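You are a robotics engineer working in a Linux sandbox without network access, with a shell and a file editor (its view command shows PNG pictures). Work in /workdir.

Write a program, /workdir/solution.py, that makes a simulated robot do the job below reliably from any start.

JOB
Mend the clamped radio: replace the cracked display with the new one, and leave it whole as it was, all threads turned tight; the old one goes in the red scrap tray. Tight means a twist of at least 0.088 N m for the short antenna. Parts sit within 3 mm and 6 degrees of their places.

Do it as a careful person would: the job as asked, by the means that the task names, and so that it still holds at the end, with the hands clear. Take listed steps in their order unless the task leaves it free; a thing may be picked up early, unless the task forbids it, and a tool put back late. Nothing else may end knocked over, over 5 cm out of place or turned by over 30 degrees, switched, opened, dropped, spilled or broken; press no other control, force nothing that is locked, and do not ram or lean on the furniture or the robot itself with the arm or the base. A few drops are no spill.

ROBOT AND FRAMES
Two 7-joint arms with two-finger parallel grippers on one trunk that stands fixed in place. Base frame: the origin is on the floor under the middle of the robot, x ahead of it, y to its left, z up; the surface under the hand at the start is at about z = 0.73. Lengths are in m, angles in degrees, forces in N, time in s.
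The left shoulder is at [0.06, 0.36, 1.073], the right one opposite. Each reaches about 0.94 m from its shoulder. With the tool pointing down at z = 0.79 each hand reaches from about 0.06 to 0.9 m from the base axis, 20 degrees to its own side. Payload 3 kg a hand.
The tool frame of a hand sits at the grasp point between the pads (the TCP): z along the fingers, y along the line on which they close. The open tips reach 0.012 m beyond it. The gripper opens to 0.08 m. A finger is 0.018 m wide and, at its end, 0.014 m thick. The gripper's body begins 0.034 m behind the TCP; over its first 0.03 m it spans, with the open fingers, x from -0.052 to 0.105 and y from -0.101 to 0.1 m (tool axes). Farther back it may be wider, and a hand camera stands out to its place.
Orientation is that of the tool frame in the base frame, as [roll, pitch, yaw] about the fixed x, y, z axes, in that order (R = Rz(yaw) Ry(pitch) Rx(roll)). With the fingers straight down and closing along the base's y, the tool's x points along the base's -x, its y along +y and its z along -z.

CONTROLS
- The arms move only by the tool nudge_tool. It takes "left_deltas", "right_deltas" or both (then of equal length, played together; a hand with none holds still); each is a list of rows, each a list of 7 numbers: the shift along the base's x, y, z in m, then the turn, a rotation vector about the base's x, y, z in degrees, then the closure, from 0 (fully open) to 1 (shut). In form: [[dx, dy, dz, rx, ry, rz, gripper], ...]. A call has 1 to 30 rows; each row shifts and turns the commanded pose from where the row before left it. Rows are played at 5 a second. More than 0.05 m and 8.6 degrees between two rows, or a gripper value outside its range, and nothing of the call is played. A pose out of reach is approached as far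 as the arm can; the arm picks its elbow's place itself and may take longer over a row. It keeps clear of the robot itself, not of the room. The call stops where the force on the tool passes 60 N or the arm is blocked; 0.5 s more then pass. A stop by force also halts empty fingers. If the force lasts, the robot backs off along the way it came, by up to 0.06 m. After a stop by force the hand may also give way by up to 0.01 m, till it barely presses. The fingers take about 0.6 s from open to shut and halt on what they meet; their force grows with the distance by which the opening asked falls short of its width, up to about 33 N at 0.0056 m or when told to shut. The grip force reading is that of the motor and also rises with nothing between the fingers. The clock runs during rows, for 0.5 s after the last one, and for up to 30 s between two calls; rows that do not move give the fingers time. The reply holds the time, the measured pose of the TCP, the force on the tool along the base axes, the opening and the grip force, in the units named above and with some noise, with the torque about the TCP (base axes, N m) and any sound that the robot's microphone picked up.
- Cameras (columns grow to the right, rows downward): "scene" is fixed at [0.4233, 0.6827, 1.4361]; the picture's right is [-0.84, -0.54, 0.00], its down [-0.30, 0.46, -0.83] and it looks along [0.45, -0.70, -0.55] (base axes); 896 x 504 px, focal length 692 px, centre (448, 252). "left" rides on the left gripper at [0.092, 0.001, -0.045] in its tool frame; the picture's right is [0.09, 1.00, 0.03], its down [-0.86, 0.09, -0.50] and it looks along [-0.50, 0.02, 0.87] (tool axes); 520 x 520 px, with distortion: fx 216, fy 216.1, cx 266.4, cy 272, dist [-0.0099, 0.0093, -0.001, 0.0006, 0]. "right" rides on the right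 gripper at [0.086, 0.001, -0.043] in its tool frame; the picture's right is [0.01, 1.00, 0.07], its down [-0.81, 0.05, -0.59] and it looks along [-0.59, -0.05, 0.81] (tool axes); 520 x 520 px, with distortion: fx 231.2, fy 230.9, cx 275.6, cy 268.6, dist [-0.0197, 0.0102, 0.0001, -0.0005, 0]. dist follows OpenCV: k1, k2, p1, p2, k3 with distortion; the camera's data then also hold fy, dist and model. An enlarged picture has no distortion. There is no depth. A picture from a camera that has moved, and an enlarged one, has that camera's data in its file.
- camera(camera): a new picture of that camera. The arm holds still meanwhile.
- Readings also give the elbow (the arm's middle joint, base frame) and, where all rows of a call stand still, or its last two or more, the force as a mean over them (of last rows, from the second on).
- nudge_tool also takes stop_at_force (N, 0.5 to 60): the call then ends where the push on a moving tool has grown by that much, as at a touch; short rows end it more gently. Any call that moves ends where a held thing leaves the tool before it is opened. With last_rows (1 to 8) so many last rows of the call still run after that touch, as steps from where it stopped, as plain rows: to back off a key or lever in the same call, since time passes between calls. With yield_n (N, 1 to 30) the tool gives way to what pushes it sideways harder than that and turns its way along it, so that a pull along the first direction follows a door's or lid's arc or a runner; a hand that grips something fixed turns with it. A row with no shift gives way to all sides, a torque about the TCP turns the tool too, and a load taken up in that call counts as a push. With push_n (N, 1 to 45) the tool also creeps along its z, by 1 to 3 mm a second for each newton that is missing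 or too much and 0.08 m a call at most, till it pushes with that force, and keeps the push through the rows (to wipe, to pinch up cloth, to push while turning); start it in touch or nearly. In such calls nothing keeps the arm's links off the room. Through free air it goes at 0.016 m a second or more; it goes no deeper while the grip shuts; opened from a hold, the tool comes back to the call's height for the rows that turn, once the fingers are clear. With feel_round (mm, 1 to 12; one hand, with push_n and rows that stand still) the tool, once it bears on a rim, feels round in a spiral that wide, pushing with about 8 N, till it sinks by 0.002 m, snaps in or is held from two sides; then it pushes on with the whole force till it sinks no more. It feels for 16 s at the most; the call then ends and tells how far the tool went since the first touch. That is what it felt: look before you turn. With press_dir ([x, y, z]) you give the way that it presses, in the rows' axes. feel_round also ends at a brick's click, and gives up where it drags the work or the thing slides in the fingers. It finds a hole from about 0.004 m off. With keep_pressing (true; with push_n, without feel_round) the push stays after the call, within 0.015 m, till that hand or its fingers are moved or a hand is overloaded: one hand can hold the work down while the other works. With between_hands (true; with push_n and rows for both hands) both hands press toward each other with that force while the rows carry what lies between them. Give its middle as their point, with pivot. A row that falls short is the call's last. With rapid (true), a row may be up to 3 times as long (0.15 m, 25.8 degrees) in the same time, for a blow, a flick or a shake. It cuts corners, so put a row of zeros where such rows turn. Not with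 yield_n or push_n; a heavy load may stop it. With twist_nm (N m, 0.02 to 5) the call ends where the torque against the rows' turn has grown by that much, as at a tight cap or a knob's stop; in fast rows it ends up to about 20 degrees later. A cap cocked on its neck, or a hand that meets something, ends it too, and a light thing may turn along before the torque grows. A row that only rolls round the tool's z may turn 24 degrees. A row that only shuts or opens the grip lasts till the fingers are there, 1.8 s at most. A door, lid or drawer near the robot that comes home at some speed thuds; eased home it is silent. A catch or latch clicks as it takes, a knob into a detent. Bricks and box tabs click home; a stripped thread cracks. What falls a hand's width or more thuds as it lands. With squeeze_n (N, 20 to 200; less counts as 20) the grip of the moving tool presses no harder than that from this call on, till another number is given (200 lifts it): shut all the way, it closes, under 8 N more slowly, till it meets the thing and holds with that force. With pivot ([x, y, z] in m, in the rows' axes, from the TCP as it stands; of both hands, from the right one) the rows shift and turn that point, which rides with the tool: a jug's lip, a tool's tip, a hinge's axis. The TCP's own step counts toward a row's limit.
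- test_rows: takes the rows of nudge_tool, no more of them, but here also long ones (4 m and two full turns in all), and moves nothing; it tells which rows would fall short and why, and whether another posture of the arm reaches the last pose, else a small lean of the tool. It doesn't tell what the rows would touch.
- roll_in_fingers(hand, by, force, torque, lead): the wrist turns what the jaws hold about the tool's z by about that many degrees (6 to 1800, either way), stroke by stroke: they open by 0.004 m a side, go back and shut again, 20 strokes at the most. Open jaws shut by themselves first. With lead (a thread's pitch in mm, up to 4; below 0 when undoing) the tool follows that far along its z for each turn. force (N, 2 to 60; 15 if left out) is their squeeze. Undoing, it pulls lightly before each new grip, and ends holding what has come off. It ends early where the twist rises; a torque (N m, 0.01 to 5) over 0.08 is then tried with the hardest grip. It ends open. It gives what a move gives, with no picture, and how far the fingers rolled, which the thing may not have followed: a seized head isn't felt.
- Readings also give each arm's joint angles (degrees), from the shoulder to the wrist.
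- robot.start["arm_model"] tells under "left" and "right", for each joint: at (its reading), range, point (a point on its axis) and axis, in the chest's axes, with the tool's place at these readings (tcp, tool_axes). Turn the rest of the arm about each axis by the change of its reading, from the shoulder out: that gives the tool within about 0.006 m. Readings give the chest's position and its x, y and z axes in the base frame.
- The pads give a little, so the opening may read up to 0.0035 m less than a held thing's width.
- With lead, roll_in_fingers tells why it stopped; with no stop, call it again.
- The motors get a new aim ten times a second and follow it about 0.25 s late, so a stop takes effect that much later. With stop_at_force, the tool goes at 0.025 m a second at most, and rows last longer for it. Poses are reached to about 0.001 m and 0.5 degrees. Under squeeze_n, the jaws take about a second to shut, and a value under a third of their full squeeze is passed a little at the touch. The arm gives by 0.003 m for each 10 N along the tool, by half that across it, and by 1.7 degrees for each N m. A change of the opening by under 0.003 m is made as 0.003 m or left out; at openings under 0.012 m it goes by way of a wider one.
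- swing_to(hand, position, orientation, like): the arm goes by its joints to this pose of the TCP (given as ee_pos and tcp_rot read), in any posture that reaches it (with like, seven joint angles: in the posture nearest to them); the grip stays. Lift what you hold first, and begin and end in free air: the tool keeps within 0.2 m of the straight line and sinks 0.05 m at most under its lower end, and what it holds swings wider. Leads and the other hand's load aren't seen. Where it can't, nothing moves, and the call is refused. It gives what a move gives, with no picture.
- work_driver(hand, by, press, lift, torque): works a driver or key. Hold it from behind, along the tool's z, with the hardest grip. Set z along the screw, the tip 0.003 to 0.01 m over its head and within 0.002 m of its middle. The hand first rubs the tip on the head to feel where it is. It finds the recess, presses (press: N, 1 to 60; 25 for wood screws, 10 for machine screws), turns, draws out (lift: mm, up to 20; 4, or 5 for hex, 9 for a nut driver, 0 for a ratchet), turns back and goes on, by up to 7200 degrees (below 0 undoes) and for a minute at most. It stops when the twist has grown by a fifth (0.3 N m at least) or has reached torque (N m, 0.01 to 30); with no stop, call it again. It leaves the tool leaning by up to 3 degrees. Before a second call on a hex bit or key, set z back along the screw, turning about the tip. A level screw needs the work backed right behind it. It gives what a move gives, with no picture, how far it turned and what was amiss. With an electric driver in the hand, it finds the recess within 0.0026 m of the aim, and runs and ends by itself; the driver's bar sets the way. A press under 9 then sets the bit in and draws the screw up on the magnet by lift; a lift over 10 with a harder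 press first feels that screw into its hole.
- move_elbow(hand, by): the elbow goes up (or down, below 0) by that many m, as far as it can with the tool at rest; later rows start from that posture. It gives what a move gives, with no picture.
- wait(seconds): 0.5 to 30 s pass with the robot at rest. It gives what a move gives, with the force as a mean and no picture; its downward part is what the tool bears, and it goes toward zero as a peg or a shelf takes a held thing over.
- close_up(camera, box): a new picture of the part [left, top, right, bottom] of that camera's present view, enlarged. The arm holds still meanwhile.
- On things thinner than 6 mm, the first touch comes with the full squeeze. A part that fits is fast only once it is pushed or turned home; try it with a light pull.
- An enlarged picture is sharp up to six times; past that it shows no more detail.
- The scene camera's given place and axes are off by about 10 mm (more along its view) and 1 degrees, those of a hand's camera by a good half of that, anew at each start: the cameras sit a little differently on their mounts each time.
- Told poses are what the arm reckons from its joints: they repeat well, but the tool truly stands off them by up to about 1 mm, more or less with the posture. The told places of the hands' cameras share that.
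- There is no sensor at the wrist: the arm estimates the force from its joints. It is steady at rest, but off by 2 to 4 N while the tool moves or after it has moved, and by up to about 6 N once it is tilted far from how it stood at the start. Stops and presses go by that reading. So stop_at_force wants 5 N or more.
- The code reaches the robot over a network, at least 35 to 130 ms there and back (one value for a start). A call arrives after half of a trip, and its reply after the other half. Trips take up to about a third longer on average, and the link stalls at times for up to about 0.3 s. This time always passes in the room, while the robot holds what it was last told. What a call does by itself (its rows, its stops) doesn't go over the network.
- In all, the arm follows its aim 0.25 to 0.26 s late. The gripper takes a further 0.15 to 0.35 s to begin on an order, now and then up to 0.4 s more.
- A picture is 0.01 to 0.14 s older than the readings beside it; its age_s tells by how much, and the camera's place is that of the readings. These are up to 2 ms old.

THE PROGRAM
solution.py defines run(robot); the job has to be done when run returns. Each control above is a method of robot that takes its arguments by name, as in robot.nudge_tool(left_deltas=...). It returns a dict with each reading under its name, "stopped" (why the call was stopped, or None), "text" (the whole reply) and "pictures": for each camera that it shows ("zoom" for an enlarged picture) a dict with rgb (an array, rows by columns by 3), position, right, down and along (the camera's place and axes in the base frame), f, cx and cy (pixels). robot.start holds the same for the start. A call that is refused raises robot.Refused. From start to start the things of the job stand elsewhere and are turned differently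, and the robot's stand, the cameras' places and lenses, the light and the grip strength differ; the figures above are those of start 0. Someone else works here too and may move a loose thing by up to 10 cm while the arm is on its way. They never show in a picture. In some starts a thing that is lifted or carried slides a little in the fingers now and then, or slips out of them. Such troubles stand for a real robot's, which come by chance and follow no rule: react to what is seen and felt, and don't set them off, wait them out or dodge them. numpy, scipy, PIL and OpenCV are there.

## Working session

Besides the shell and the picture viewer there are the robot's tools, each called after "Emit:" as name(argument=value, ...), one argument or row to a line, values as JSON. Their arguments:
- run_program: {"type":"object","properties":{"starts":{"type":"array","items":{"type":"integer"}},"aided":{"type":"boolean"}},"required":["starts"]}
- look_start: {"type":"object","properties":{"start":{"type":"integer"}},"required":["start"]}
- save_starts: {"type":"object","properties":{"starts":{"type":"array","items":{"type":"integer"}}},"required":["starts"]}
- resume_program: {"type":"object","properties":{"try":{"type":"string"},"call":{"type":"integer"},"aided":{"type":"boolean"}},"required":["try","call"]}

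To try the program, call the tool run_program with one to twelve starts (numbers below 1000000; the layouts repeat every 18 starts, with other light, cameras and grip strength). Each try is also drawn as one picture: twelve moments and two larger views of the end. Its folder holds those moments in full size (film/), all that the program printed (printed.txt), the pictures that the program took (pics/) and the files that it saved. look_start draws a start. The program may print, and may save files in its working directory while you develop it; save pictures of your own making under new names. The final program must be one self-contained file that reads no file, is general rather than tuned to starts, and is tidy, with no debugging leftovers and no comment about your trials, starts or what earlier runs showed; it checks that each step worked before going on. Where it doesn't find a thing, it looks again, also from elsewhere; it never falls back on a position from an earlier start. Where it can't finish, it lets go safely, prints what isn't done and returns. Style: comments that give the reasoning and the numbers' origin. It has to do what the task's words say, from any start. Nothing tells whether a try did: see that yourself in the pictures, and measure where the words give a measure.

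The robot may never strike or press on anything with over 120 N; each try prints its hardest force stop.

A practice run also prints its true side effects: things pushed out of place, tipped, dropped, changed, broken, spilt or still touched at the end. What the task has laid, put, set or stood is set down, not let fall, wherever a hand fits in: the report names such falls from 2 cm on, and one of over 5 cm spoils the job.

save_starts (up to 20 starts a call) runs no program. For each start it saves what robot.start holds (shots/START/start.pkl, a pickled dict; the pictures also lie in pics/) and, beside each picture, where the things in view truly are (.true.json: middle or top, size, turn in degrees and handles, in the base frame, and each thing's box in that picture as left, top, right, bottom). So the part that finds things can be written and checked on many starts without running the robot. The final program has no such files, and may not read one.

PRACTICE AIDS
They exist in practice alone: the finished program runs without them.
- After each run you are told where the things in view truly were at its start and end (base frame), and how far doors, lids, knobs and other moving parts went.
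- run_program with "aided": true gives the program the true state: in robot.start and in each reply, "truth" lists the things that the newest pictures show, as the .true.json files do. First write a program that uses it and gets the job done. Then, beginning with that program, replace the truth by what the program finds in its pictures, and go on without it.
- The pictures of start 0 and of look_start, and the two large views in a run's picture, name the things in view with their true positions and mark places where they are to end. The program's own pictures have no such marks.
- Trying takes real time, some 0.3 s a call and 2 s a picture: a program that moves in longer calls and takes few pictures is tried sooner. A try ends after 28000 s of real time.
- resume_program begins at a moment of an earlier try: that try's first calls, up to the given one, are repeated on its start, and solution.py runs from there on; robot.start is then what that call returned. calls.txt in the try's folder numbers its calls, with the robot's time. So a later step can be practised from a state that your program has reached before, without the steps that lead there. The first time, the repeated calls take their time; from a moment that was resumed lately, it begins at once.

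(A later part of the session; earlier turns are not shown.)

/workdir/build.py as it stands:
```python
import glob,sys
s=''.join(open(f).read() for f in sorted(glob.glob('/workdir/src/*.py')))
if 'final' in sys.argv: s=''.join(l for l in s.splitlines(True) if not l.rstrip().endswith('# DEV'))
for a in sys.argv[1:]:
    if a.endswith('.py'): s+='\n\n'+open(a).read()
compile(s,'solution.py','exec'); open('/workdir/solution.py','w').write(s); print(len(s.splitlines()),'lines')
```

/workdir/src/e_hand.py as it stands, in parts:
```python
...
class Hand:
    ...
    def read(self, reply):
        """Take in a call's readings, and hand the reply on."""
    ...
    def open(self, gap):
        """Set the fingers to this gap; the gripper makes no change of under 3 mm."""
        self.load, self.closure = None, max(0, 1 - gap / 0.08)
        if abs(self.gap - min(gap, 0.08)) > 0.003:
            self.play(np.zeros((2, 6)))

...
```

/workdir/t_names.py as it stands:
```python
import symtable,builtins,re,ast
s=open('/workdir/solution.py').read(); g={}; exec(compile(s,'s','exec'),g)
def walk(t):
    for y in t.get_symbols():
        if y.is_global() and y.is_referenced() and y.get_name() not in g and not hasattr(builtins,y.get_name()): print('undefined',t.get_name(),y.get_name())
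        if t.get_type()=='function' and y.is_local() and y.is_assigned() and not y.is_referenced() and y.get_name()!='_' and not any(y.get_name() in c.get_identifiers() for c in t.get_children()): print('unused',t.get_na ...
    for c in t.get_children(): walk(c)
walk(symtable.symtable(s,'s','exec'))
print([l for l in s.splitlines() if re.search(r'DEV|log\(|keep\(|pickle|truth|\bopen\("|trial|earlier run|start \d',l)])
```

```bash
cd /workdir && cat src/e_hand.py
```

```text
# ---------------------------------------------------------------------------
# An arm with its gripper and camera
# ---------------------------------------------------------------------------

class Hand:
    """Moves, grips and looks. Any of its calls raises Lost if the load has left the fingers."""

    # Balls (x, y, z, radius in mm; left tool frame) round the hand, measured in pictures of it.
    BODY = np.vstack([
        grid([0], span(84, 21), (-58, -95), [26]),  # the gripper's bar
        grid([-41], span(28, 28), [-70], [24]),  # the box on its back
        [(55, 0, -88, 16), (94, 0, -72, 28)],  # the camera on its stalk
        grid([0], [0], (-135, -180, -235), [52]),  # the flange
        [(0, 55, -133, 44), (-14, 76, -128, 26), (14, 76, -128, 26)],  # the lump on its side
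    ]) / 1000
    # The same for a finger, from its pad's face; the first ball is the tip once the jaws have
    # shut by 8 mm. Fingers do least harm where they touch, so they are taken 7 mm too thin.
    FINGER = np.array([(0, -1, 3, 2), (0, 7, 3, 2), (0, 14, -12, 4), (0, 22, -28, 7)]) / 1000

    def __init__(self, robot, side):
        self.robot, self.side = robot, side
        self.body = self.BODY * (1, 1 if side == "left" else -1, 1, 1)  # the right is its mirror
        model = robot.start["arm_model"][side]
        self.shoulder = np.add(robot.start["chest position"], model["point"][0])
        # Which way the last joint turns the tool, and the middle of its range.
        self.sense = np.sign(-np.dot(model["axis"][6], model["tool_axes"][2]))
        self.mid_roll = self.sense * np.mean(model["range"][6])
        # Out of the other arm's way, over all that is on the table and under the scene camera.
        self.rest = tool_pose(self.shoulder * (0, 1.55, 0) + (0.45, 0, TABLE + 0.28), tilt=20)
        self.closure = 0.0
        self.load = None  # the part held
        self.hold = None  # its pose in the tool frame
        self.balked = False  # whether a try to set it down has failed
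        self.mount = None  # correction of the camera's told pose
        self.eye = None  # the camera's true pose in the tool frame
        self.lens = None  # a whole view, for its lens data
        self.heard = ""  # the sounds since this was last cleared
        self.read(robot.start)
        self.aim = self.T  # the commanded pose, from which rows go on

    @property
    def z(self):
        return self.T[2, 3]

    def read(self, reply):
        """Take in a call's readings, and hand the reply on."""
        own = {k[len(self.side) + 1:]: v for k, v in reply.items() if k.startswith(self.side)}
        if "ee_pos" in own:
            turn = Rotation.from_euler("xyz", own["tcp_rot"], degrees=True).as_rotvec(degrees=True)
            self.T, self.gap = pose(own["ee_pos"], turn), own["finger_gap"]
            self.joints, self.force = own["joint angles"], np.array(own["wrist_force"])
            self.roll = self.sense * self.joints[6] - self.mid_roll
            self.q = own["joint angles"]  # DEV
        self.heard += reply.get("heard") or ""
        CLOCK[0] = reply.get("time_s", CLOCK[0]); self.text = reply.get("text", "")  # DEV
        if reply.get("heard") or (reply.get("stopped") and "as was asked" not in reply["stopped"]): log("!!", reply.get("heard"), str(reply.get("stopped"))[:90], self.T[:3, 3])  # DEV
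        # Nothing that is handled here is thinner than 9 mm.
        if self.load and (self.gap < 0.005 or "left the tool" in (reply.get("stopped") or "")):
            part, self.aim = self.load, self.T
            # The emptied fingers go on shutting, and may have got hold of something fixed.
            self.open(part.opening(inv(self.hold)))
            raise Lost(part, self)
        return reply

    # -- Moving

    @staticmethod
    def coordinates(T):
        """Place, lean from straight down, and yaw."""
        lean = unit(np.cross(-Z, T[:3, 2])) * np.degrees(np.arccos(min(1, -T[2, 2])))
        return np.array([*T[:3, 3], *lean[:2], heading(-(pose(turn=-lean) @ T)[:3, 0])])

    def way(self, poses, step, degrees):
        """Poses through the given ones, at most step and degrees apart.

        The yaw goes round the way that keeps the last joint within its range.
        """
        out, roll = [poses[0]], self.roll
        for A, B in zip(poses, poses[1:]):
            a = self.coordinates(A)
            d = self.coordinates(B) - a
            d[5] = wrap(d[5])
            if abs(d[5]) > 3 or np.linalg.norm(d[:2]) > 0.02:
                before, roll = roll, self.posture(B[None])[1][0]
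                d[5] += 360 * round((roll - before - d[5]) / 360)
            turn = np.linalg.norm(d[3:5]) + abs(d[5])
            count = max(np.linalg.norm(d[:3]) / step, turn / degrees)
            out += [pose(c[:3], (*c[3:5], 0)) @ tool_pose((0, 0, 0), c[5])
                    for c in np.linspace(a, a + d, int(count) + 2)[1:]]
        return out

    def rows(self, poses, step=0.04, degrees=8):
        """Rows through the poses; a row may be 0.05 m and 8.6 degrees long at most."""
        way = self.way([self.aim, *poses], step, degrees)
        return [[*(B - A)[:3, 3], *turn_between(A, B)] for A, B in zip(way, way[1:])]

    def deltas(self, rows):
        return {self.side + "_deltas": [[*map(float, row), float(self.closure)] for row in rows]}

    def play(self, rows, **options):
        """Play any number of rows; tells whether they were stopped."""
        for n in range(0, len(rows), 30):
            reply = self.robot.nudge_tool(**self.deltas(rows[n:n + 30]), **options)
            if self.read(reply)["stopped"]:
                return True
        return False

    def move(self, *poses):
        """Go through poses in free air, and make sure that the last one is reached."""
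        stopped, T = self.play(self.rows(poses) + [np.zeros(6)]), poses[-1]
        distance, angle = apart(self.T, T)
        if len(poses) > 1 and abs(self.posture(T[None])[1][0] - self.roll) > 25: log("roll guess", self.posture(T[None])[1].round(), round(self.roll), self.q, T[:3, 3])  # DEV
        if stopped or distance > 0.005 or angle > 3:
            log("off", distance, angle, self.q, self.force)  # DEV
            if np.linalg.norm(self.force) > 10:  # well over the estimate's error of 6 N
                # Give way, or the next move would drag along what was met.
                back = 0.005 * unit(self.force) + (0 if stopped else (self.T - T)[:3, 3])
                self.play([[*back / 4, 0, 0, 0]] * 4)
            self.aim = self.T
            raise Mishap(f"the {self.side} hand did not get where it was sent")
        # Each move ends some 0.3 mm off its aim, at random: trust a reading only by a quarter.
        place = (T + (self.T - T) / 4)[:3, 3]
        self.aim = pose(place, turn_between(T, self.T) / 4) @ shifted(T, -T[:3, 3])

    def untwist(self):
        """Left to itself, the elbow wanders out to the side: swing it back over the arm's line."""
        first, second, third, *others = self.joints
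        if abs(third) > 25:
            like = [wrap(first + third), second * float(np.cos(np.radians(third))), 0, *others]
            with contextlib.suppress(self.robot.Refused):
                self.read(self.robot.swing_to(hand=self.side, position=self.aim[:3, 3].tolist(),
                                              orientation=roll_pitch_yaw(self.aim), like=like))
            log("untwist", [first, second, third], self.joints[:3], apart(self.T, self.aim)[0].round(4))  # DEV

    def go_to_height(self, z, step=0.02, **options):
        """Go straight up or down; tells whether the hand was stopped."""
        rise = z - self.aim[2, 3]
        count = int(abs(rise) / step) + 1
        stopped = self.play([[0, 0, rise / count, 0, 0, 0]] * count, **options)
        self.aim = at_height(self.aim, self.z if stopped else z)
        return stopped

    def rise(self, by, step=0.02, **options):
        return self.go_to_height(self.z + by, step, **options)

    def lower(self, z, force=6, step=0.002):
        """Go down to z, or until something bears the hand; tells whether something does.

        In motion the force estimate wanders by 4 N, so only a second stop at one height counts.
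        Steps of 2 mm make 1 cm a second: a stop, 0.25 s late, then adds less than 10 N.
        """
        last = np.inf
        for _ in range(8):
            if not self.go_to_height(z, step, stop_at_force=force):
                return False
            if last - self.z < 0.001:
                break
            last = self.z
        return True

    # -- Gripping

    def open(self, gap):
        """Set the fingers to this gap; the gripper makes no change of under 3 mm."""
        self.load, self.closure = None, max(0, 1 - gap / 0.08)
        if abs(self.gap - min(gap, 0.08)) > 0.003:
            self.play(np.zeros((2, 6)))

    def close(self, part, grip):
        """Shut the fingers on a part; grip is the tool's pose in the part's frame."""
        self.closure, hold = 1.0, part.held(grip)
        width = part.width(inv(hold))
        for _ in range(5):  # until the fingers stand still
            before = self.gap
            self.play(np.zeros((2, 6)), squeeze_n=part.squeeze)
            if before - self.gap < 0.0005:
                break
        log("close", part.name, self.gap, round(width, 4), _)  # DEV
        if not width - 0.005 < self.gap < width + 0.003:  # the pads give, and the antenna tapers
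            self.open(part.opening(grip))
            raise Lost(part, self)
        self.load, self.hold, self.balked = part, hold, False
        part.T, part.done = None, False

    # -- Where it can go

    def posture(self, poses):
        """Guess how the arm stands at each of some poses, with its elbow up.

        Returns the ease (1: well within reach, under 0: out of it), the last joint's angle from
        the middle of its range, and points along the forearm. Lengths are the arm model's.
        """
        upper, fore, offset, hand = 0.3266, 0.3928, 0.088, 0.207
        x, z = poses[:, :3, 0], poses[:, :3, 2]
        last = poses[:, :3, 3] - hand * z
        back = unit(self.shoulder - last)
        for _ in range(3):
            line = last + offset * back - self.shoulder
            length, normal = np.sqrt(dot(line, line)), unit(np.cross(Z, line))
            # The forearm's axis passes over the elbow, by 12 degrees as seen from the wrist.
            cosine = (fore ** 2 + length ** 2 - upper ** 2) / (2 * fore * length)
            dip = np.arccos(np.clip(cosine, -1, 1)) + 0.21
            forearm = np.cos(dip) * unit(line) + np.sin(dip) * np.cross(normal, unit(line))
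            # A nearly straight wrist keeps its hinge level.
            hinge = np.cross(forearm, z) + 0.4 * dot(forearm, z) ** 4 * normal
            back = unit(np.cross(hinge, z))
        roll = wrap(np.degrees(np.arctan2(dot(np.cross(x, back), z), dot(x, back))) - self.mid_roll)
        ease = np.hstack([
            (upper + fore - 0.006 - length) / 0.03,  # the elbow is not stretched,
            (length - 0.25) / 0.1,  # nor folded up,
            (152 - abs(roll)) / 30,  # the last joint is short of its ends,
            (dot(hinge, normal) + 0.1) / 0.4,  # and the wrist is not flipped
        ]).min(1)
        points = [last + offset * back - along * forearm + across * unit(hinge)
                  for along, across in grid((0, 0.07, 0.14, 0.21), span(0.07, 0.07))]
        return np.minimum(ease, 1), roll[:, 0], np.stack(points, 1)

    def room(self, poses, gap, obstacles, level, load=np.zeros((0, 3))):
        """For each pose, how far arm, hand and a load's points keep from a tree of obstacles.

        It is negative where the arm or the hand's body comes down to the given level.
        """
        finger = self.FINGER + (0, gap / 2, 0, 0)
        light = np.vstack([finger, finger * (1, -1, 1, 1), np.pad(load, ((0, 0), (0, 1)))])
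        balls, forearm = np.vstack([light, self.body]), self.posture(poses)[2]
        centres = balls[:, :3] @ poses[:, :3, :3].transpose(0, 2, 1) + poses[:, None, :3, 3]
        centres = np.hstack([centres, forearm])
        radii = np.append(balls[:, 3], [0.06] * forearm.shape[1])
        room = (obstacles.query(centres, distance_upper_bound=0.09)[0] - radii).min(1)
        lowest = (centres[..., 2] - radii)[:, len(light):].min(1)
        return np.where(lowest > level + 0.002, room, -1)

    def reaches(self, poses):
        """Ask the robot whether the arm can go through these poses."""
        try:
            reply = self.robot.test_rows(**self.deltas(self.rows(poses, 0.5, 90)))
        except self.robot.Refused:  # it takes over two full turns
            return False
        if "every row is in reach" not in reply["text"]: log("short:", reply["text"][:150], self.coordinates(poses[-1]))  # DEV
        return "every row is in reach" in reply["text"]

    # -- Seeing

    def calibrate(self):
        """Find out how the camera sits; the black pads need a light ground behind them."""
        for tilt in (20, 40, 0):
            self.move(tool_pose(self.rest[:3, 3], tilt=tilt))
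            self.mount = np.eye(4)
            self.lens = self.look()
            self.eye = inv(self.T) @ self.lens.T
            shots = []
            # Nearly shut, both pads fit into one enlarged picture; open, each needs its own.
            for gap, groups in ((0.016, [slice(0, 2)]), (0.08, [slice(0, 1), slice(1, 2)])):
                self.open(gap)
                for tips in groups:
                    points = apply(self.T, np.vstack(finger_bodies(gap)[tips]))
                    shots.append((View(self.enlarged(points, 0.015)), self.gap))
            mount, support = mount_correction(self.eye, shots)
            log("mount", self.side, mount[:3, 3] * 1000, round(support, 2))  # DEV
            if support > 0.6:
                self.mount, self.eye = mount, self.eye @ mount
                return
        raise Failed(f"the {self.side} camera does not see its fingers")

    def view(self, picture):
        """A picture of this hand's camera, with its true pose and without the fingers."""
        view = View(picture, self.mount)
        for body in finger_bodies(self.gap):
            view.hide(apply(self.T, body))
        return view

    def look(self):
        return self.view(self.read(self.robot.camera(camera=self.side))["pictures"][self.side])

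    def sees(self, point):
        self.lens.T = self.T @ self.eye
        return sample(self.lens.usable, self.lens.project([point]))[0] > 0

    def enlarged(self, points, margin):
        """A square close-up that shows the points, with a margin in m round them."""
        self.lens.T = self.T @ self.eye
        pixels, size = self.lens.project(points), self.lens.size
        half = np.ptp(pixels, axis=0).max() / 2 + margin * self.lens.scale_at(np.mean(points, 0))
        half = np.clip(half, size.min() / 12, size.min() / 2)  # sharp up to six times
        centre = np.clip((pixels.min(0) + pixels.max(0)) / 2, half, size - half)
        frame = [int(v) for v in (*(centre - half), *(centre + half))]
        return self.read(self.robot.close_up(camera=self.side, box=frame))["pictures"]["zoom"]

    def zoom(self, points, margin=0.01):
        return self.view(self.enlarged(points, margin))

    def check_hold(self):
        """See how the load lies in the fingers; returns the distance and angle that it has slid.

        Between the pads it can only slide in their plane and swing about the line of closing,
        or stay as askew as it was taken.
        """
        shape, before = self.load.shape, self.hold
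        view = self.zoom(apply(self.T @ before, shape.points))
        view.T, reaches = self.eye, (0.002, 0.001, 0.0005)
        slop = (0.002, 0.0002, 0.002, *((0.1, 0.2, 0) if self.load.round else (0.3, 1, 0.5)))
        keep("hold", (self.load.name, shape.points, before, view))  # DEV
        swings = not self.load.name.endswith("knob")  # too little of a knob shows to tell
        # It may have slid a little in any direction, or far by its own weight.
        down = unit(-self.T[2, :3] * (1, 0, 1))
        falls = grid(span(72 * swings, 12), np.arange(0, shape.size.max() / 2, 0.01))
        sunk = [pose(turn=angle * Y) @ shifted(before, by * down) for angle, by in falls]
        far, = search([view], shape, sunk, grid(span(0.006, 0.003), [0], span(0.006, 0.003)), 0.002)
        shifts = grid(span(0.009, 0.0015), [0], span(0.009, 0.0015))
        turns = np.array([pose(turn=angle * Y) for angle in span(15 * swings, 3)])
        slid = [search([view], shape, turns @ T, shifts, 0.001)[0] for T in (before, far)]
        askew = [pose(turn=angle * Z) @ before for angle in (-13, 13) if not self.load.round]
        likely = before
        if swings and self.load.round:  # seen so nearly end on, a plain slide can pass for a swing
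            straight, = search([view], shape, [before], shifts, 0.001)
            _, likely = confirm(view, shape, (before, straight), slop, reaches)
        support, seen = confirm(view, shape, (likely, *slid, *askew), slop, reaches)
        if self.load.name.endswith("display") and apart(inv(seen), self.load.grip)[1] < 15:
            # Its screen faces the camera then, and has a far crisper border than its body.
            by_screen = refine([view], shape.only(shape.marks), seen, slop, reaches)[:2]
            support, seen = best([(support, seen), by_screen])
        log("hold", self.load.name, round(support, 2), (apply(seen, shape.middle) - apply(before, shape.middle)) * 1000, turn_between(before, seen).round(1))  # DEV
        if support > (0.3 if swings else 0.75):  # a knob's few edges match too easily
            self.hold = seen
        return apart(self.hold, before)
```

```bash
cd /workdir && cat src/g_handling.py
```

```text
# ---------------------------------------------------------------------------
# Picking parts up from the table and setting them down
# ---------------------------------------------------------------------------

class Handling(Bench):
    """Chooses among many poses by their cost: 0 is ideal, up to 4 fair, infinity impossible.

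    The weights only rank things; their unit is what one radian of the tool's tilt costs.
    """

    def cost(self, hand, poses, gap, obstacles):
        """The hand wants 25 mm of room; under 7 mm the pictures don't vouch for it."""
        ease = hand.posture(poses)[0]
        room = np.zeros(len(poses))
        room[ease > 0] = hand.room(poses[ease > 0], gap, obstacles, self.level)
        tilt = np.arccos(np.minimum(-poses[:, 2, 2], 1))
        costs = np.interp(room, (0, 0.007, 0.025), (14, 2, 0)) + 0.5 * (1 - ease) + tilt
        for T in self.failures:  # within 15 mm and 9 degrees, the same may well happen again
            costs += 5 * (abs(poses - T)[:, :2] < (0.15, 0.15, 0.15, 0.015)).all((1, 2))
        return np.where(room > 0.002, costs, np.inf)

    @staticmethod
    def cheapest(hand, poses, costs, after=()):
        """The cheapest (cost, pose) that the arm can come down on, after some other poses."""
        for k in np.argsort(costs)[:6]:
            way = [shifted(T, up * Z) for T in (*after, poses[k]) for up in (0.1, 0, 0.1)]
            if costs[k] < np.inf and hand.reaches(way):
                return costs[k], poses[k]
        return np.inf, None

    def spots(self, wish, size, *shunned):
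        """Free places on the table for a thing, near a point in the radio's frame, and their costs.

        Best are 5 cm all round for the fingers, and 14 cm to the edge, in case it tips and rolls.
        """
        inner = self.table.inner[::2, ::2]
        cells = self.table.cells[::2, ::2][inner]
        room = cKDTree(self.obstacles().data[:, :2]).query(cells[:, :2])[0] - size[1] / 2
        edge = ndimage.distance_transform_edt(self.table.top, Table.CELL)[::2, ::2][inner]
        costs = (30 * np.maximum(0.05 - room, 0) + 10 * np.maximum(0.14 - edge, 0)
                 + 4 * np.linalg.norm(cells - apply(self.radio, wish), axis=1))
        if size[2] > 0.06:  # so tall, it would be in the gripper's way at work near these things
            for thing in self.things:
                needed = thing in shunned or thing.name in ("scrap tray", "new display")
                if needed and thing.T is not None:
                    costs += 12 * np.maximum(0.22 - np.linalg.norm(cells - thing.middle, axis=1), 0)
        left, chosen = np.where(room > 0.02, costs, np.inf), []
        while len(chosen) < 24 and left.min() < np.inf:
            chosen.append(left.argmin())
            left[np.linalg.norm(cells - cells[chosen[-1]], axis=1) < 0.045] = np.inf
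        if not chosen:
            raise Failed("there is no free place on the table")
        return cells[chosen], costs[chosen] - costs.min()

    @staticmethod
    def stances(part, hold):
        """The ways to set a held part down at the origin: (cost, tool's pose, part's pose at rest).

        One that leans by well under its tipping angle, and so sinks little, settles by itself.
        """
        for tilt in range(-90, 46, 5):
            held = tool_pose((0, 0, 0), 0, tilt) @ hold
            held = part.resting(shifted(held, -apply(held, part.shape.middle)), 0)
            rest = part.settled(held, 0)
            length, _, height = np.ptp(apply(rest, part.shape.points), axis=0)
            lean, tipping = apart(held, rest)[1], np.degrees(np.arctan(length / height))
            if lean < 3:
                yield 0, rest @ inv(hold), rest
            elif lean < 0.6 * tipping and length * np.radians(lean) < 0.015:
                yield 1 + 3 * lean / tipping, held @ inv(hold), rest

    @staticmethod
    def frames(spots):
        """Each spot at every yaw, and the costs to go with them."""
        places, costs = spots
        yaws = range(0, 360, 15)
        frames = np.array([pose(place, yaw * Z) for place in places for yaw in yaws])
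        return frames, np.repeat(costs, len(yaws))

    def feel_table(self):
        """Touch a free spot with the shut fingertips; returns its height."""
        hand = self.left
        frames, costs = self.frames(self.spots((-0.13, 0.15, 0), (0.06, 0.06, 0)))
        poses = frames @ tool_pose(TIPS * Z)
        for _ in range(3):
            _, T = self.cheapest(hand, poses, costs + self.cost(hand, poses, 0, self.obstacles()))
            if T is None:
                break
            hand.open(0)
            self.travel(hand, shifted(T, 0.025 * Z))
            if hand.lower(T[2, 3] - 0.015) and hand.z < T[2, 3] + 0.005:
                return hand.z - TIPS
            costs[np.linalg.norm((poses - T)[:, :2, 3], axis=1) < 0.05] = np.inf
        raise Failed("the table was not felt where it was seen")

    def plan(self, part, takes, spots, drawback):
        """The cheapest way to leave a part at a spot: (hand, pose to take it, pose to leave it).

        takes lists (cost, hand, tool pose), with None for the pose if the part is already held.
        drawback gives a further cost for each pose in which the part would be left.
        """
        options = []
        for cost, hand, T in takes:
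            hold = hand.hold if T is None else part.held(inv(part.T) @ T)
            for lean_cost, tool, rest in self.stances(part, hold):
                # Upright is best and upside down worst; the left hand is the one that fits parts.
                fixed = cost + lean_cost + 8 * (1 - rest[2, 2]) + 0.5 * (hand is self.right)
                options.append((fixed + np.arccos(min(-tool[2, 2], 1)), fixed, hand, T, tool, rest))
        (frames, spot_costs), obstacles = self.frames(spots), self.obstacles(part)
        price, plan = np.inf, (None, None, None)
        for least, fixed, hand, T, tool, rest in sorted(options, key=lambda option: option[0]):
            if least > price - 1:  # none of the others can be much better
                break
            poses = frames @ tool
            costs = (fixed + spot_costs + abs(hand.posture(poses)[1]) / 1000
                     + self.cost(hand, poses, part.opening(inv(rest) @ tool), obstacles))
            if drawback and costs.min() < price:
                costs[costs < price] += drawback(frames[costs < price] @ rest)
            costs[costs >= price] = np.inf
            cost, end = self.cheapest(hand, poses, costs, [] if T is None else [T])
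            if end is not None:
                price, plan = cost, (hand, T, end)
        log("plan", part.name, len(options), round(price, 1))  # DEV
        return plan

    def put_down(self, hand, spots, drawback=None):
        """Set the load down at one of the spots; tells whether the hand can."""
        part, into_tray = hand.load, self.in_tray(spots[0]).any()
        for _ in range(4):  # if it slides on the way, it has to be set down otherwise
            *_, T = self.plan(part, [(0, hand, None)], spots, drawback)
            if T is None:
                return False
            log("placing", part.name, hand.side, T[:3, 3], hand.coordinates(T)[3:].round())  # DEV
            self.travel(hand, shifted(T, 0.035 * Z))
            distance, angle = hand.check_hold()
            if distance < 0.005 and angle < 3:
                break
        if into_tray:
            self.recheck(hand, self.tray)
        floor = self.level + TRAY_FLOOR * into_tray
        borne = hand.lower(T[2, 3] - 0.015, step=0.003)
        left_at = hand.T @ hand.hold
        log("set down", part.name, round((part.bottom(left_at) - floor) * 1000, 1))  # DEV
        # In the tray, slanting fingers may meet the rim first, when the part is already below it.
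        early = part.bottom(left_at) - floor > (0.014 if into_tray else 0.008)
        # If it touches early in two places, not they are wrong but its pose in the fingers.
        if not hand.balked and (early or not borne):
            hand.balked = True
            blocked = apply(part.resting(left_at, floor), part.skin)
            self.table.clutter = np.vstack([self.table.clutter, blocked])
            if into_tray:
                raise Lost(self.tray, hand)
            raise Mishap(f"the place for the {part.name} is not free")
        hand.open(part.width(inv(hand.hold)) + 0.01)
        part.T, part.done = part.settled(left_at, floor), into_tray
        part.felt = apart(part.T, left_at)[1] < 3
        hand.move(self.over(part, hand.aim))
        self.recheck(hand, part)
        return True

    def park(self, hand):
        """Set the load down on the table, near the place where it is to wait."""
        if not self.put_down(hand, self.spots(hand.load.parking, hand.load.shape.size)):
            raise Failed(f"there is no room to set the {hand.load.name} down")

    @staticmethod
    def over(part, T):
        """T, raised until the fingertips are 2 cm over the part."""
        return at_height(T, part.points[:, 2].max() + 0.02 + TIPS)

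    def grasp(self, hand, part, grip):
        """From over a part, bring the open fingers down on both sides of it and shut them."""
        T = part.T @ grip
        hand.open(part.opening(grip))
        hand.move(self.over(part, T))
        if hand.lower(T[2, 3], step=0.004):
            if hand.z > T[2, 3] + 0.006:
                raise Lost(part, hand)
            hand.rise(0.001)  # a finger has met a low neighbour, and this grip will do
        hand.close(part, inv(part.T) @ at_height(T, hand.z))

    def pick(self, hand, part, T):
        """Lift a resting part with the tool at T, after a last look at it from right above."""
        grip = inv(part.T) @ T
        log("pick", part.name, hand.side, T[:3, 3], hand.coordinates(T)[3:].round())  # DEV
        self.engage(hand)
        self.travel(hand, self.over(part, T))
        try:
            self.recheck(hand, part)
            self.grasp(hand, part, grip)
        except Lost:
            self.failures.append(T)
            raise
        hand.rise(0.02, 0.007)

    def grips(self, hand, part, skew, short, obstacles):
        """The (cost, tool pose) pairs that take a resting part.

        The fingers close skew degrees off one of its short axes, and stop short of a full grip.
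        """
        if part.round and abs(part.T[2, 2]) > 0.9:
            yaws = range(skew, 360, 30)
        else:
            axes = [axis for axis, length in zip(part.T[:3, :3].T, part.shape.size)
                    if abs(axis[2]) < 0.6 and length < 0.07]
            yaws = {heading(axis) + turn + off
                    for axis in axes for turn in (-90, 90) for off in (-skew, skew)}
        # It can be taken at its top or in its middle; a long part at its foot, too.
        ends = [part.grip[2, 3], part.shape.middle[2]] + [0.015] * int(part.shape.size[2] > 0.07)
        places, skin = apply(part.T, np.outer(ends, Z)), apply(part.T, part.skin)
        # The fingertips stay 3 mm over the ground, and the gripper's bar 1 cm over the part.
        for place in places:
            near = skin[np.linalg.norm((skin - place)[:, :2], axis=1) < 0.03, 2]
            place[2] = max(place[2], near.max() - 0.022, skin[:, 2].min() + 0.003 + TIPS)
        itself = cKDTree(skin)
        tilts = range(-60, 31, 10)  # beyond these, the wrist or the camera meets the table
        for yaw in yaws:
            closing = apply(pose(turn=yaw * Z), Y)
            centred = places + dot(part.middle - places, closing) * closing * (not skew)
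            poses = np.array([tool_pose(place, yaw, tilt) @ pose(-short * Z)
                              for place in np.unique(centred.round(4), axis=0) for tilt in tilts])
            costs = self.cost(hand, poses, part.opening(inv(part.T) @ poses[0]), obstacles)
            # The hand's body has to clear the part itself; the wide gap leaves the fingers out.
            fine = (costs < np.inf) & (hand.room(poses, 0.2, itself, self.level) > 0.002)
            yield from zip(costs[fine], poses[fine])

    def takes(self, part, obstacles):
        """The ways to take a resting part, as (cost, hand, tool pose); poor grips only in need."""
        takes = []
        for short in (0, 0.007) if abs(part.T[2, 2]) > 0.9 else [0]:  # a lying part is too low
            for skew in (0, 15, 30):
                extra = skew / 10 + 400 * short
                if all(cost > 1 + extra for cost, *_ in takes):
                    takes += [(cost + extra, hand, T) for hand in self.hands
                              for cost, T in self.grips(hand, part, skew, short, obstacles)]
        return takes

    def hardship(self, part, *without):
        """The least cost of taking a resting part, were some other things not there."""
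        takes = self.takes(part, self.obstacles(part, *without))
        return min((cost for cost, *_ in takes), default=np.inf)

    def make_room(self, part):
        """Carry off the parts that hem a part in, unless they are as hard to get at."""
        for other in self.placed_parts():
            stays = other is part or other.on_radio() or self.in_tray(other.middle)
            if stays or np.linalg.norm(other.middle - part.middle) > 0.15:
                continue
            cost = self.hardship(part)
            if cost > 4 and max(self.hardship(part, other), self.hardship(other)) < cost - 2:
                log("make room", other.name, cost)  # DEV
                self.carry(other, self.spots(other.parking, other.shape.size, part))

    def carry(self, part, spots, drawback=None):
        """Move a resting part to a spot with the hand that does it best; tells whether one can."""
        self.engage(None)
        keep("bench", self.frozen())  # DEV
        hand, T, _ = self.plan(part, self.takes(part, self.obstacles(part)), spots, drawback)
        if hand is None:
            return False
        self.pick(hand, part, T)
        if not self.put_down(hand, spots, drawback):
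            raise Mishap(f"the {part.name} has turned in the fingers")
        return True

    def frozen(self):  # DEV
        hands = {k: {a: b for a, b in vars(v).items() if a not in ("robot", "lens", "load")} for k, v in vars(self).items() if isinstance(v, Hand)}  # DEV
        things = [(type(t).__name__, {**vars(t), "shape": vars(t.shape)}) for t in self.things]  # DEV
        return {"hands": hands, "things": things, "table": vars(self.table), "radio": self.radio, "level": self.level}  # DEV
    # DEV
    def next_grip_cost(self, part, obstacles, rests):
        """The cost of taking a part from each pose: as for fitting, or at a slant if it lies."""
        first = rests[0]
        if first[2, 2] > 0.9:
            grips = part.fitting_grips(60)
        else:
            place = (*apply(first, part.grip[:3, 3])[:2], self.level + 0.004 + TIPS)
            grips = [inv(first) @ tool_pose(place, heading(first[:3, 2]) + yaw, tilt)
                     for yaw, tilt in ((180, 30), (0, -45))]
        gap = part.opening(part.grip)
        costs = [self.cost(self.left, rests @ grip, gap, obstacles) for grip in grips]
        return np.min(costs, axis=0, initial=4)  # at worst it is carried once more

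    def fetch(self, part):
        """Get a part into the left hand, held as for fitting.

        One that lies, is out of reach or is badly turned is first stood up in a free place.
        """
        hand = self.left
        for _ in range(7):
            self.engage(hand)
            if part.T[2, 2] > 0.9:
                poses = part.T @ part.fitting_grips(15)
                costs = self.cost(hand, poses, part.opening(part.grip), self.obstacles(part))
                costs[1:] += 0.5  # taken as it was set down, it lies in the fingers as it did
                cost, T = self.cheapest(hand, poses, costs)
                if cost < 4:
                    part.T = T @ inv(part.grip)
                    self.pick(hand, part, T)
                    return
            self.make_room(part)
            drawback = functools.partial(self.next_grip_cost, part, self.obstacles(part))
            if not self.carry(part, self.spots(part.parking, part.shape.size), drawback):
                break
        raise Failed(f"no hand can take the {part.name} as it lies")
```

```bash
cd /workdir && cat src/h_job.py
```

```text
# ---------------------------------------------------------------------------
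# The repair
# ---------------------------------------------------------------------------

class Repair(Handling):
    """The steps of the job. Each can be begun anew from wherever a mishap has left things."""

    PITCH = 0.75  # mm; the antenna's thread
    TIGHT = 0.1  # N m; the 0.088 asked for, and a little for the wrist's rough estimate
    FIRM = 0.14  # N m; a margin on top of that, about where the pads begin to slip
    ORDER = ["new display", "housing", "channel knob", "volume knob", "antenna"]  # the leaflet's

    def __init__(self, robot):
        super().__init__(robot)
        self.parts = {}
        self.missing = {}  # lost things, with the place where each was last

    def look_round(self):
        """Find the radio, the tray and the new display, and map what else is on the table."""
        self.things = [self.tray]
        scale, views = self.find_radio()
        self.table = Table(views, self.radio[:3, 3])
        self.find_leaflet(views)
        # The pictures give the housing's top (0.154 m up in the model) to 0.5 mm,
        # but the table only to 3 mm: so that is felt.
        whole = self.add(Thing("radio", radio_shape().scaled(scale), self.radio))
        top = self.level + 0.154 * scale[2]
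        self.level = self.feel_table()
        log("level", round(self.level, 4), round((top - self.level) / 0.154, 4))  # DEV
        self.radio, scale[2] = at_height(self.radio, self.level), (top - self.level) / 0.154
        self.things.remove(whole)
        self.model_parts(scale)
        for thing in (self.tray, self.parts["new display"]):
            self.locate(thing, self.radio[:3, 3], views)
        # The clamp's bolts count as fixtures too, since they look much like a knob.
        bolts = apply(self.radio, box([0], (-70, 70), [0]) * scale)
        self.fixtures = np.vstack([self.table.clutter, bolts])

    def model_parts(self, scale):
        """Set up the parts at the radio's scale, each with its grip, squeeze and parking."""
        self.chassis = self.add(Thing("chassis", chassis_shape().scaled(scale), self.radio))
        layout = radio_parts()
        layout["new display"] = (display_shape(), layout["cracked display"][1])
        for name, (shape, place) in layout.items():
            shape = shape.scaled(scale)
            top = shape.size[2]
            grip, squeeze, parking = {
                # No finger fits between antenna and knobs, so they are taken from front and back.
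                "antenna": (tool_pose((0, 0, top - 0.021), -90), 30, (-0.1, 0.22, 0)),
                # The tips stay 2 mm over its foot; it takes the full squeeze to pull it off.
                "knob": (tool_pose((0, 0, 0.002 + TIPS), -90), 200, (0.06, 0.15, 0)),
                "housing": (tool_pose((0, 0, top - 0.012)), 35, (-0.05, 0.12, 0)),
                # 4 mm forward, to keep the fingers off the chassis behind it.
                "display": (tool_pose((-0.004, 0, top - 0.004)), 25, (-0.15, 0, 0)),
            }[name.split()[-1]]
            home = self.radio @ pose(np.array(place) * scale / 1000)
            self.parts[name] = self.add(Part(name, shape, home, grip, squeeze, parking))
        self.parts["new display"].T = None

    def roll(self, part, by, **options):
        """Turn the antenna in (by above 0) or out; tells why the wrist stopped, if it did."""
        hand = self.left
        hand.load = None  # the fingers open between the strokes
        lead = self.PITCH if by > 0 else -self.PITCH
        reply = hand.robot.roll_in_fingers(hand=hand.side, by=by, force=40, lead=lead, **options)
        hand.read(reply)
        log("roll", options, reply.get("fingers rolled"), hand.gap, (hand.T @ hand.hold - part.home)[:3, 3] * 1000)  # DEV
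        holding = hand.gap < part.width(part.grip)
        hand.load, hand.closure = (part, 1.0) if holding else (None, 1 - hand.gap / 0.08)
        hand.aim = hand.T
        return reply["stopped"]

    def screw(self, part, way, **options):
        """Roll the held antenna in (way 1) or out (-1) until the wrist stops; tells why it did."""
        hand = self.left
        for _ in range(4):  # a call makes about two and a half turns; the thread has under four
            stopped = self.roll(part, 1800 * way, **options)
            if stopped:
                return stopped
            # The strokes leave the tool leaning a little: set it straight and grip anew.
            hand.open(part.opening(part.grip))
            hand.move(at_height(part.home @ part.grip, hand.z))
            hand.close(part, inv(hand.hold))
        return "it keeps turning"

    def lift_off(self, part):
        """Take a part off the radio."""
        hand, seated = self.left, part.T is part.home
        self.engage(hand)
        self.travel(hand, self.over(part, part.T @ part.grip))
        before = part.T @ part.grip  # DEV
        self.grasp(hand, part, part.grip)
        hand.move(hand.T)  # the pads have pulled the arm onto the part: follow, so nothing binds
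        log("pulled", part.name, (hand.T - before)[:3, 3] * 1000, turn_between(before, hand.T))  # DEV
        gripped_at = hand.T
        if part.name == "antenna" and "come off" not in self.screw(part, -1):
            hand.open(part.opening(part.grip))
            raise Lost(part, hand)
        # A knob takes up to 42 N, under which the arm gives by up to 25 mm.
        clear = (part.home @ inv(hand.hold))[2, 3] + self.clear_height(part) + 0.02
        if hand.go_to_height(clear, 0.004, stop_at_force=55):
            hand.open(part.opening(part.grip))
            raise Lost(part, hand)
        # How it lies in the fingers tells its place in the radio more finely than the survey did.
        distance, angle = hand.check_hold()
        if seated and distance < 0.003 and angle < 3:  # else it has slid since
            part.home = gripped_at @ hand.hold
        hand.heard = ""

    def take_off(self, name):
        """Take a part off the radio and stand it on the table."""
        if self.parts[name].on_radio():
            self.lift_off(self.parts[name])
            self.park(self.left)

    def scrap(self):
        """Set the cracked display down in the tray, best in its middle."""
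        part, hand = self.parts["cracked display"], self.left
        offsets = grid(span(0.018, 0.018), span(0.018, 0.018), [TRAY_FLOOR])
        spots = apply(self.tray.T, offsets), 30 * np.linalg.norm(offsets[:, :2], axis=1)
        if part.on_radio():
            self.lift_off(part)
            self.parts["new display"].home = part.home
            if self.put_down(hand, spots):
                return
            self.park(hand)
        if self.in_tray(part.middle) and part.bottom(part.T) < self.level + 0.012:  # not on the rim
            if not part.done:
                print("The cracked display slipped and fell into the tray; it stays as it lies.")
            return
        self.make_room(part)
        for _ in range(3):  # if no hand gets from it to the tray, it goes by way of a free place
            if self.carry(part, spots):
                return
            if not self.carry(part, self.spots(part.parking, part.shape.size)):
                break
        raise Failed("no hand can bring the cracked display to the tray")

    def slide_on(self, part, short):
        """Lower the held part until it is no more than short over its place."""
        hand = self.left
        over = shifted(part.home, (self.clear_height(part) + 0.01) * Z)
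        self.travel(hand, over @ inv(hand.hold))
        for tries in (7, 19, 37):  # as many as one, two and three rings of offsets have
            hand.check_hold()
            grip = inv(hand.hold)
            distance, angle = apart(grip, part.grip)
            if distance > 0.006 or angle > 8:  # held like this, a finger would meet the radio
                raise Mishap(f"the {part.name} has slid in the fingers")
            z = (over @ grip)[2, 3]
            if self.feel_way(part.home @ grip, z - 0.005, short, tries):
                return
            hand.go_to_height(z, 0.005)
        raise Mishap(f"the {part.name} does not go on")

    def feel_way(self, T, z, short, tries):
        """Lower the hand from z to T; tells whether it was borne no more than short over it.

        The fits leave 0.5 mm of play, so offsets 0.8 mm apart cannot all miss. Where the part
        catches, it is lifted and tried next to where it sank deepest, as its edges are bevelled.
        """
        hand = self.left
        untried = np.vstack([np.zeros(3), *(turned([(0.8 * n, 0)], 6 * n) for n in range(1, 5))])
        deepest = np.array([0, 0, np.inf])
        for _ in range(tries):
            k = np.linalg.norm(untried[:, :2] - 0.8 * deepest[:2], axis=1).argmin()
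            hand.move(at_height(shifted(T, untried[k]), z))
            borne = hand.lower(T[2, 3] - 0.008, step=0.003)
            reached = (hand.T - T)[:3, 3]
            log("slide", hand.load.name, (untried[k, :2] * 1000).round(1), (reached * 1000).round(1))  # DEV
            if borne and reached[2] < short:
                return True
            if reached[2] < deepest[2]:
                deepest = reached
            untried, z = np.delete(untried, k, 0), hand.z + 0.004
            hand.go_to_height(z)
        return False

    def press_home(self, part):
        """Push a knob down with the shut fingertips until it is heard to snap."""
        hand = self.left
        above = self.over(part, part.home @ part.grip)
        for force in (48, 55):  # it takes up to 42 N, and the estimate may be 6 N off
            if "snap" in hand.heard:
                break
            hand.move(above)
            hand.open(0)
            hand.go_to_height(above[2, 3] - 0.012)
            hand.rise(-0.048, 0.002, stop_at_force=force)
            log("press", part.name, force, round((hand.z - above[2, 3] + 0.02) * 1000, 1), hand.force[2])  # DEV
            hand.go_to_height(above[2, 3])
        if "snap" not in hand.heard:
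            raise Lost(part, hand)

    def listen(self):
        """A knob pops as it comes off: if that was heard unasked, the fitted ones are in doubt."""
        heard = self.left.heard + self.right.heard
        self.left.heard = self.right.heard = ""
        knobs = [part for name, part in self.parts.items() if part.done and name.endswith("knob")]
        if knobs and "pop" in heard:
            for knob in knobs:
                knob.done, self.missing[knob] = False, knob.home[:3, 3]
            raise Mishap("a knob has come off again")

    def put_on(self, name):
        """Fit a part, make it fast, and look whether it sits at its place."""
        part, hand = self.parts[name], self.left
        if part.done and part.T is part.home:
            return
        if part.T is None:
            self.locate(part, apply(self.radio, part.parking))
        if part.on_radio():  # but not known to be home
            self.lift_off(part)
        else:
            self.fetch(part)
        self.listen()
        # The antenna and the knobs first bear some 3 mm higher, on their thread or catch.
        self.slide_on(part, 0.0055 if part.round else 0.003)
        if name == "antenna":
            if "torque asked" not in self.screw(part, 1, torque=self.TIGHT):
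                hand.open(part.opening(part.grip))
                raise Lost(part, hand)
            self.roll(part, 60, torque=self.FIRM)
        hand.go_to_height(hand.z)  # end any push first, or the hand would jump
        hand.open(part.opening(part.grip))
        part.T, part.felt = part.home, True
        hand.go_to_height(self.over(part, hand.T)[2, 3], 0.01)
        if name.endswith("knob"):
            self.press_home(part)
        part.done = True
        if name == "antenna":
            # The wrist has stopped anywhere. One view gives a place poorly along its line of
            # sight, so look along the same line as when the place was measured.
            hand.move(self.over(part, part.home @ part.grip))
        self.recheck(hand, part)

    def build_up(self, last):
        """Fit a part, and before it any earlier one that has come off again."""
        for name in self.ORDER[:self.ORDER.index(last)]:
            if not self.parts[name].done:
                self.put_on(name)
        self.put_on(last)

    def recover(self, mishap):
        """Put down what is held, and find what has gone missing."""
        log("RECOVER", mishap)  # DEV
        if isinstance(mishap, Lost):
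            self.missing[mishap.thing] = mishap.near
        for hand in self.hands:
            if hand.load:
                self.park(hand)
        for thing, near in list(self.missing.items()):
            thing.T = None
            at_radio = np.linalg.norm(near[:2] - self.radio[:2, 3]) < 0.06
            if not (isinstance(thing, Part) and at_radio and self.find_on_seat(thing)):
                self.locate(thing, near)
            del self.missing[thing]
        for part in self.parts.values():
            if part.T is None:
                with contextlib.suppress(Failed):  # it may yet turn up from under another part
                    self.locate(part, apply(self.radio, part.parking))

    def persist(self, step, *names):
        """Do a step, again and again while it meets with mishaps."""
        mishap = None
        for _ in range(8):
            try:
                if mishap:
                    self.recover(mishap)
                return step(*names)
            except Mishap as error:
                mishap = error
        raise Failed(f"{mishap}, also after trying again")

    def withdraw(self):
        """Set down what is held and take the hands away."""
        for hand in self.hands:
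            if hand.load:
                with contextlib.suppress(Lost):
                    self.park(hand)
        self.engage(None)

    def steps(self):
        """The job, as (words, method, arguments...)."""
        return [("find the radio, the tray and the new display", self.look_round),
                *[(f"take off the {name}", self.take_off, name) for name in self.ORDER[:0:-1]],
                ("put the cracked display in the tray", self.scrap),
                *[(f"fit the {name}", self.build_up, name) for name in self.ORDER],
                ("take the hands away", self.withdraw)]


def run(robot):
    """Do the job; if that cannot be, set down what is held and tell what is left to do."""
    repair = Repair(robot)
    steps = repair.steps()
    for n, (_, *step) in enumerate(steps):
        try:
            log("=====", _)  # DEV
            repair.persist(*step)
        except Exception as error:  # whatever it is, no part may be left in the air
                repair.withdraw()
            print(f"Stopped: {error}. Not done: " + "; ".join(what for what, *_ in steps[n:]))
            return
    print("The radio is mended.")
```

```bash
cd /workdir && cp src_v8/e_hand.py src/e_hand.py && python build.py final && python t_names.py | head -20; python -c "import ast;ast.parse(open('solution.py').read())"; grep -n "DEV\|log(\|keep(" solution.py; wc solution.py; rm -rf src_v9; cp -r src src_v9; cp solution.py /workdir/sol_v9.py; md5sum solution.py
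```

```text
2123 lines
unused join index
unused refine points
unused narrow radius
unused turned angles
unused check_hold down
unused check_hold shifts
unused check_hold turns
unused turns yaws
unused lookalikes size
unused lookalikes middle
unused __init__ walls
unused find_leaflet weights
unused decide manner
unused grips tilts
unused next_grip_cost place
unused next_grip_cost gap
[]
  2123  12768 101698 solution.py
8ee20e49f74dd978e95083a579677441  solution.py
```

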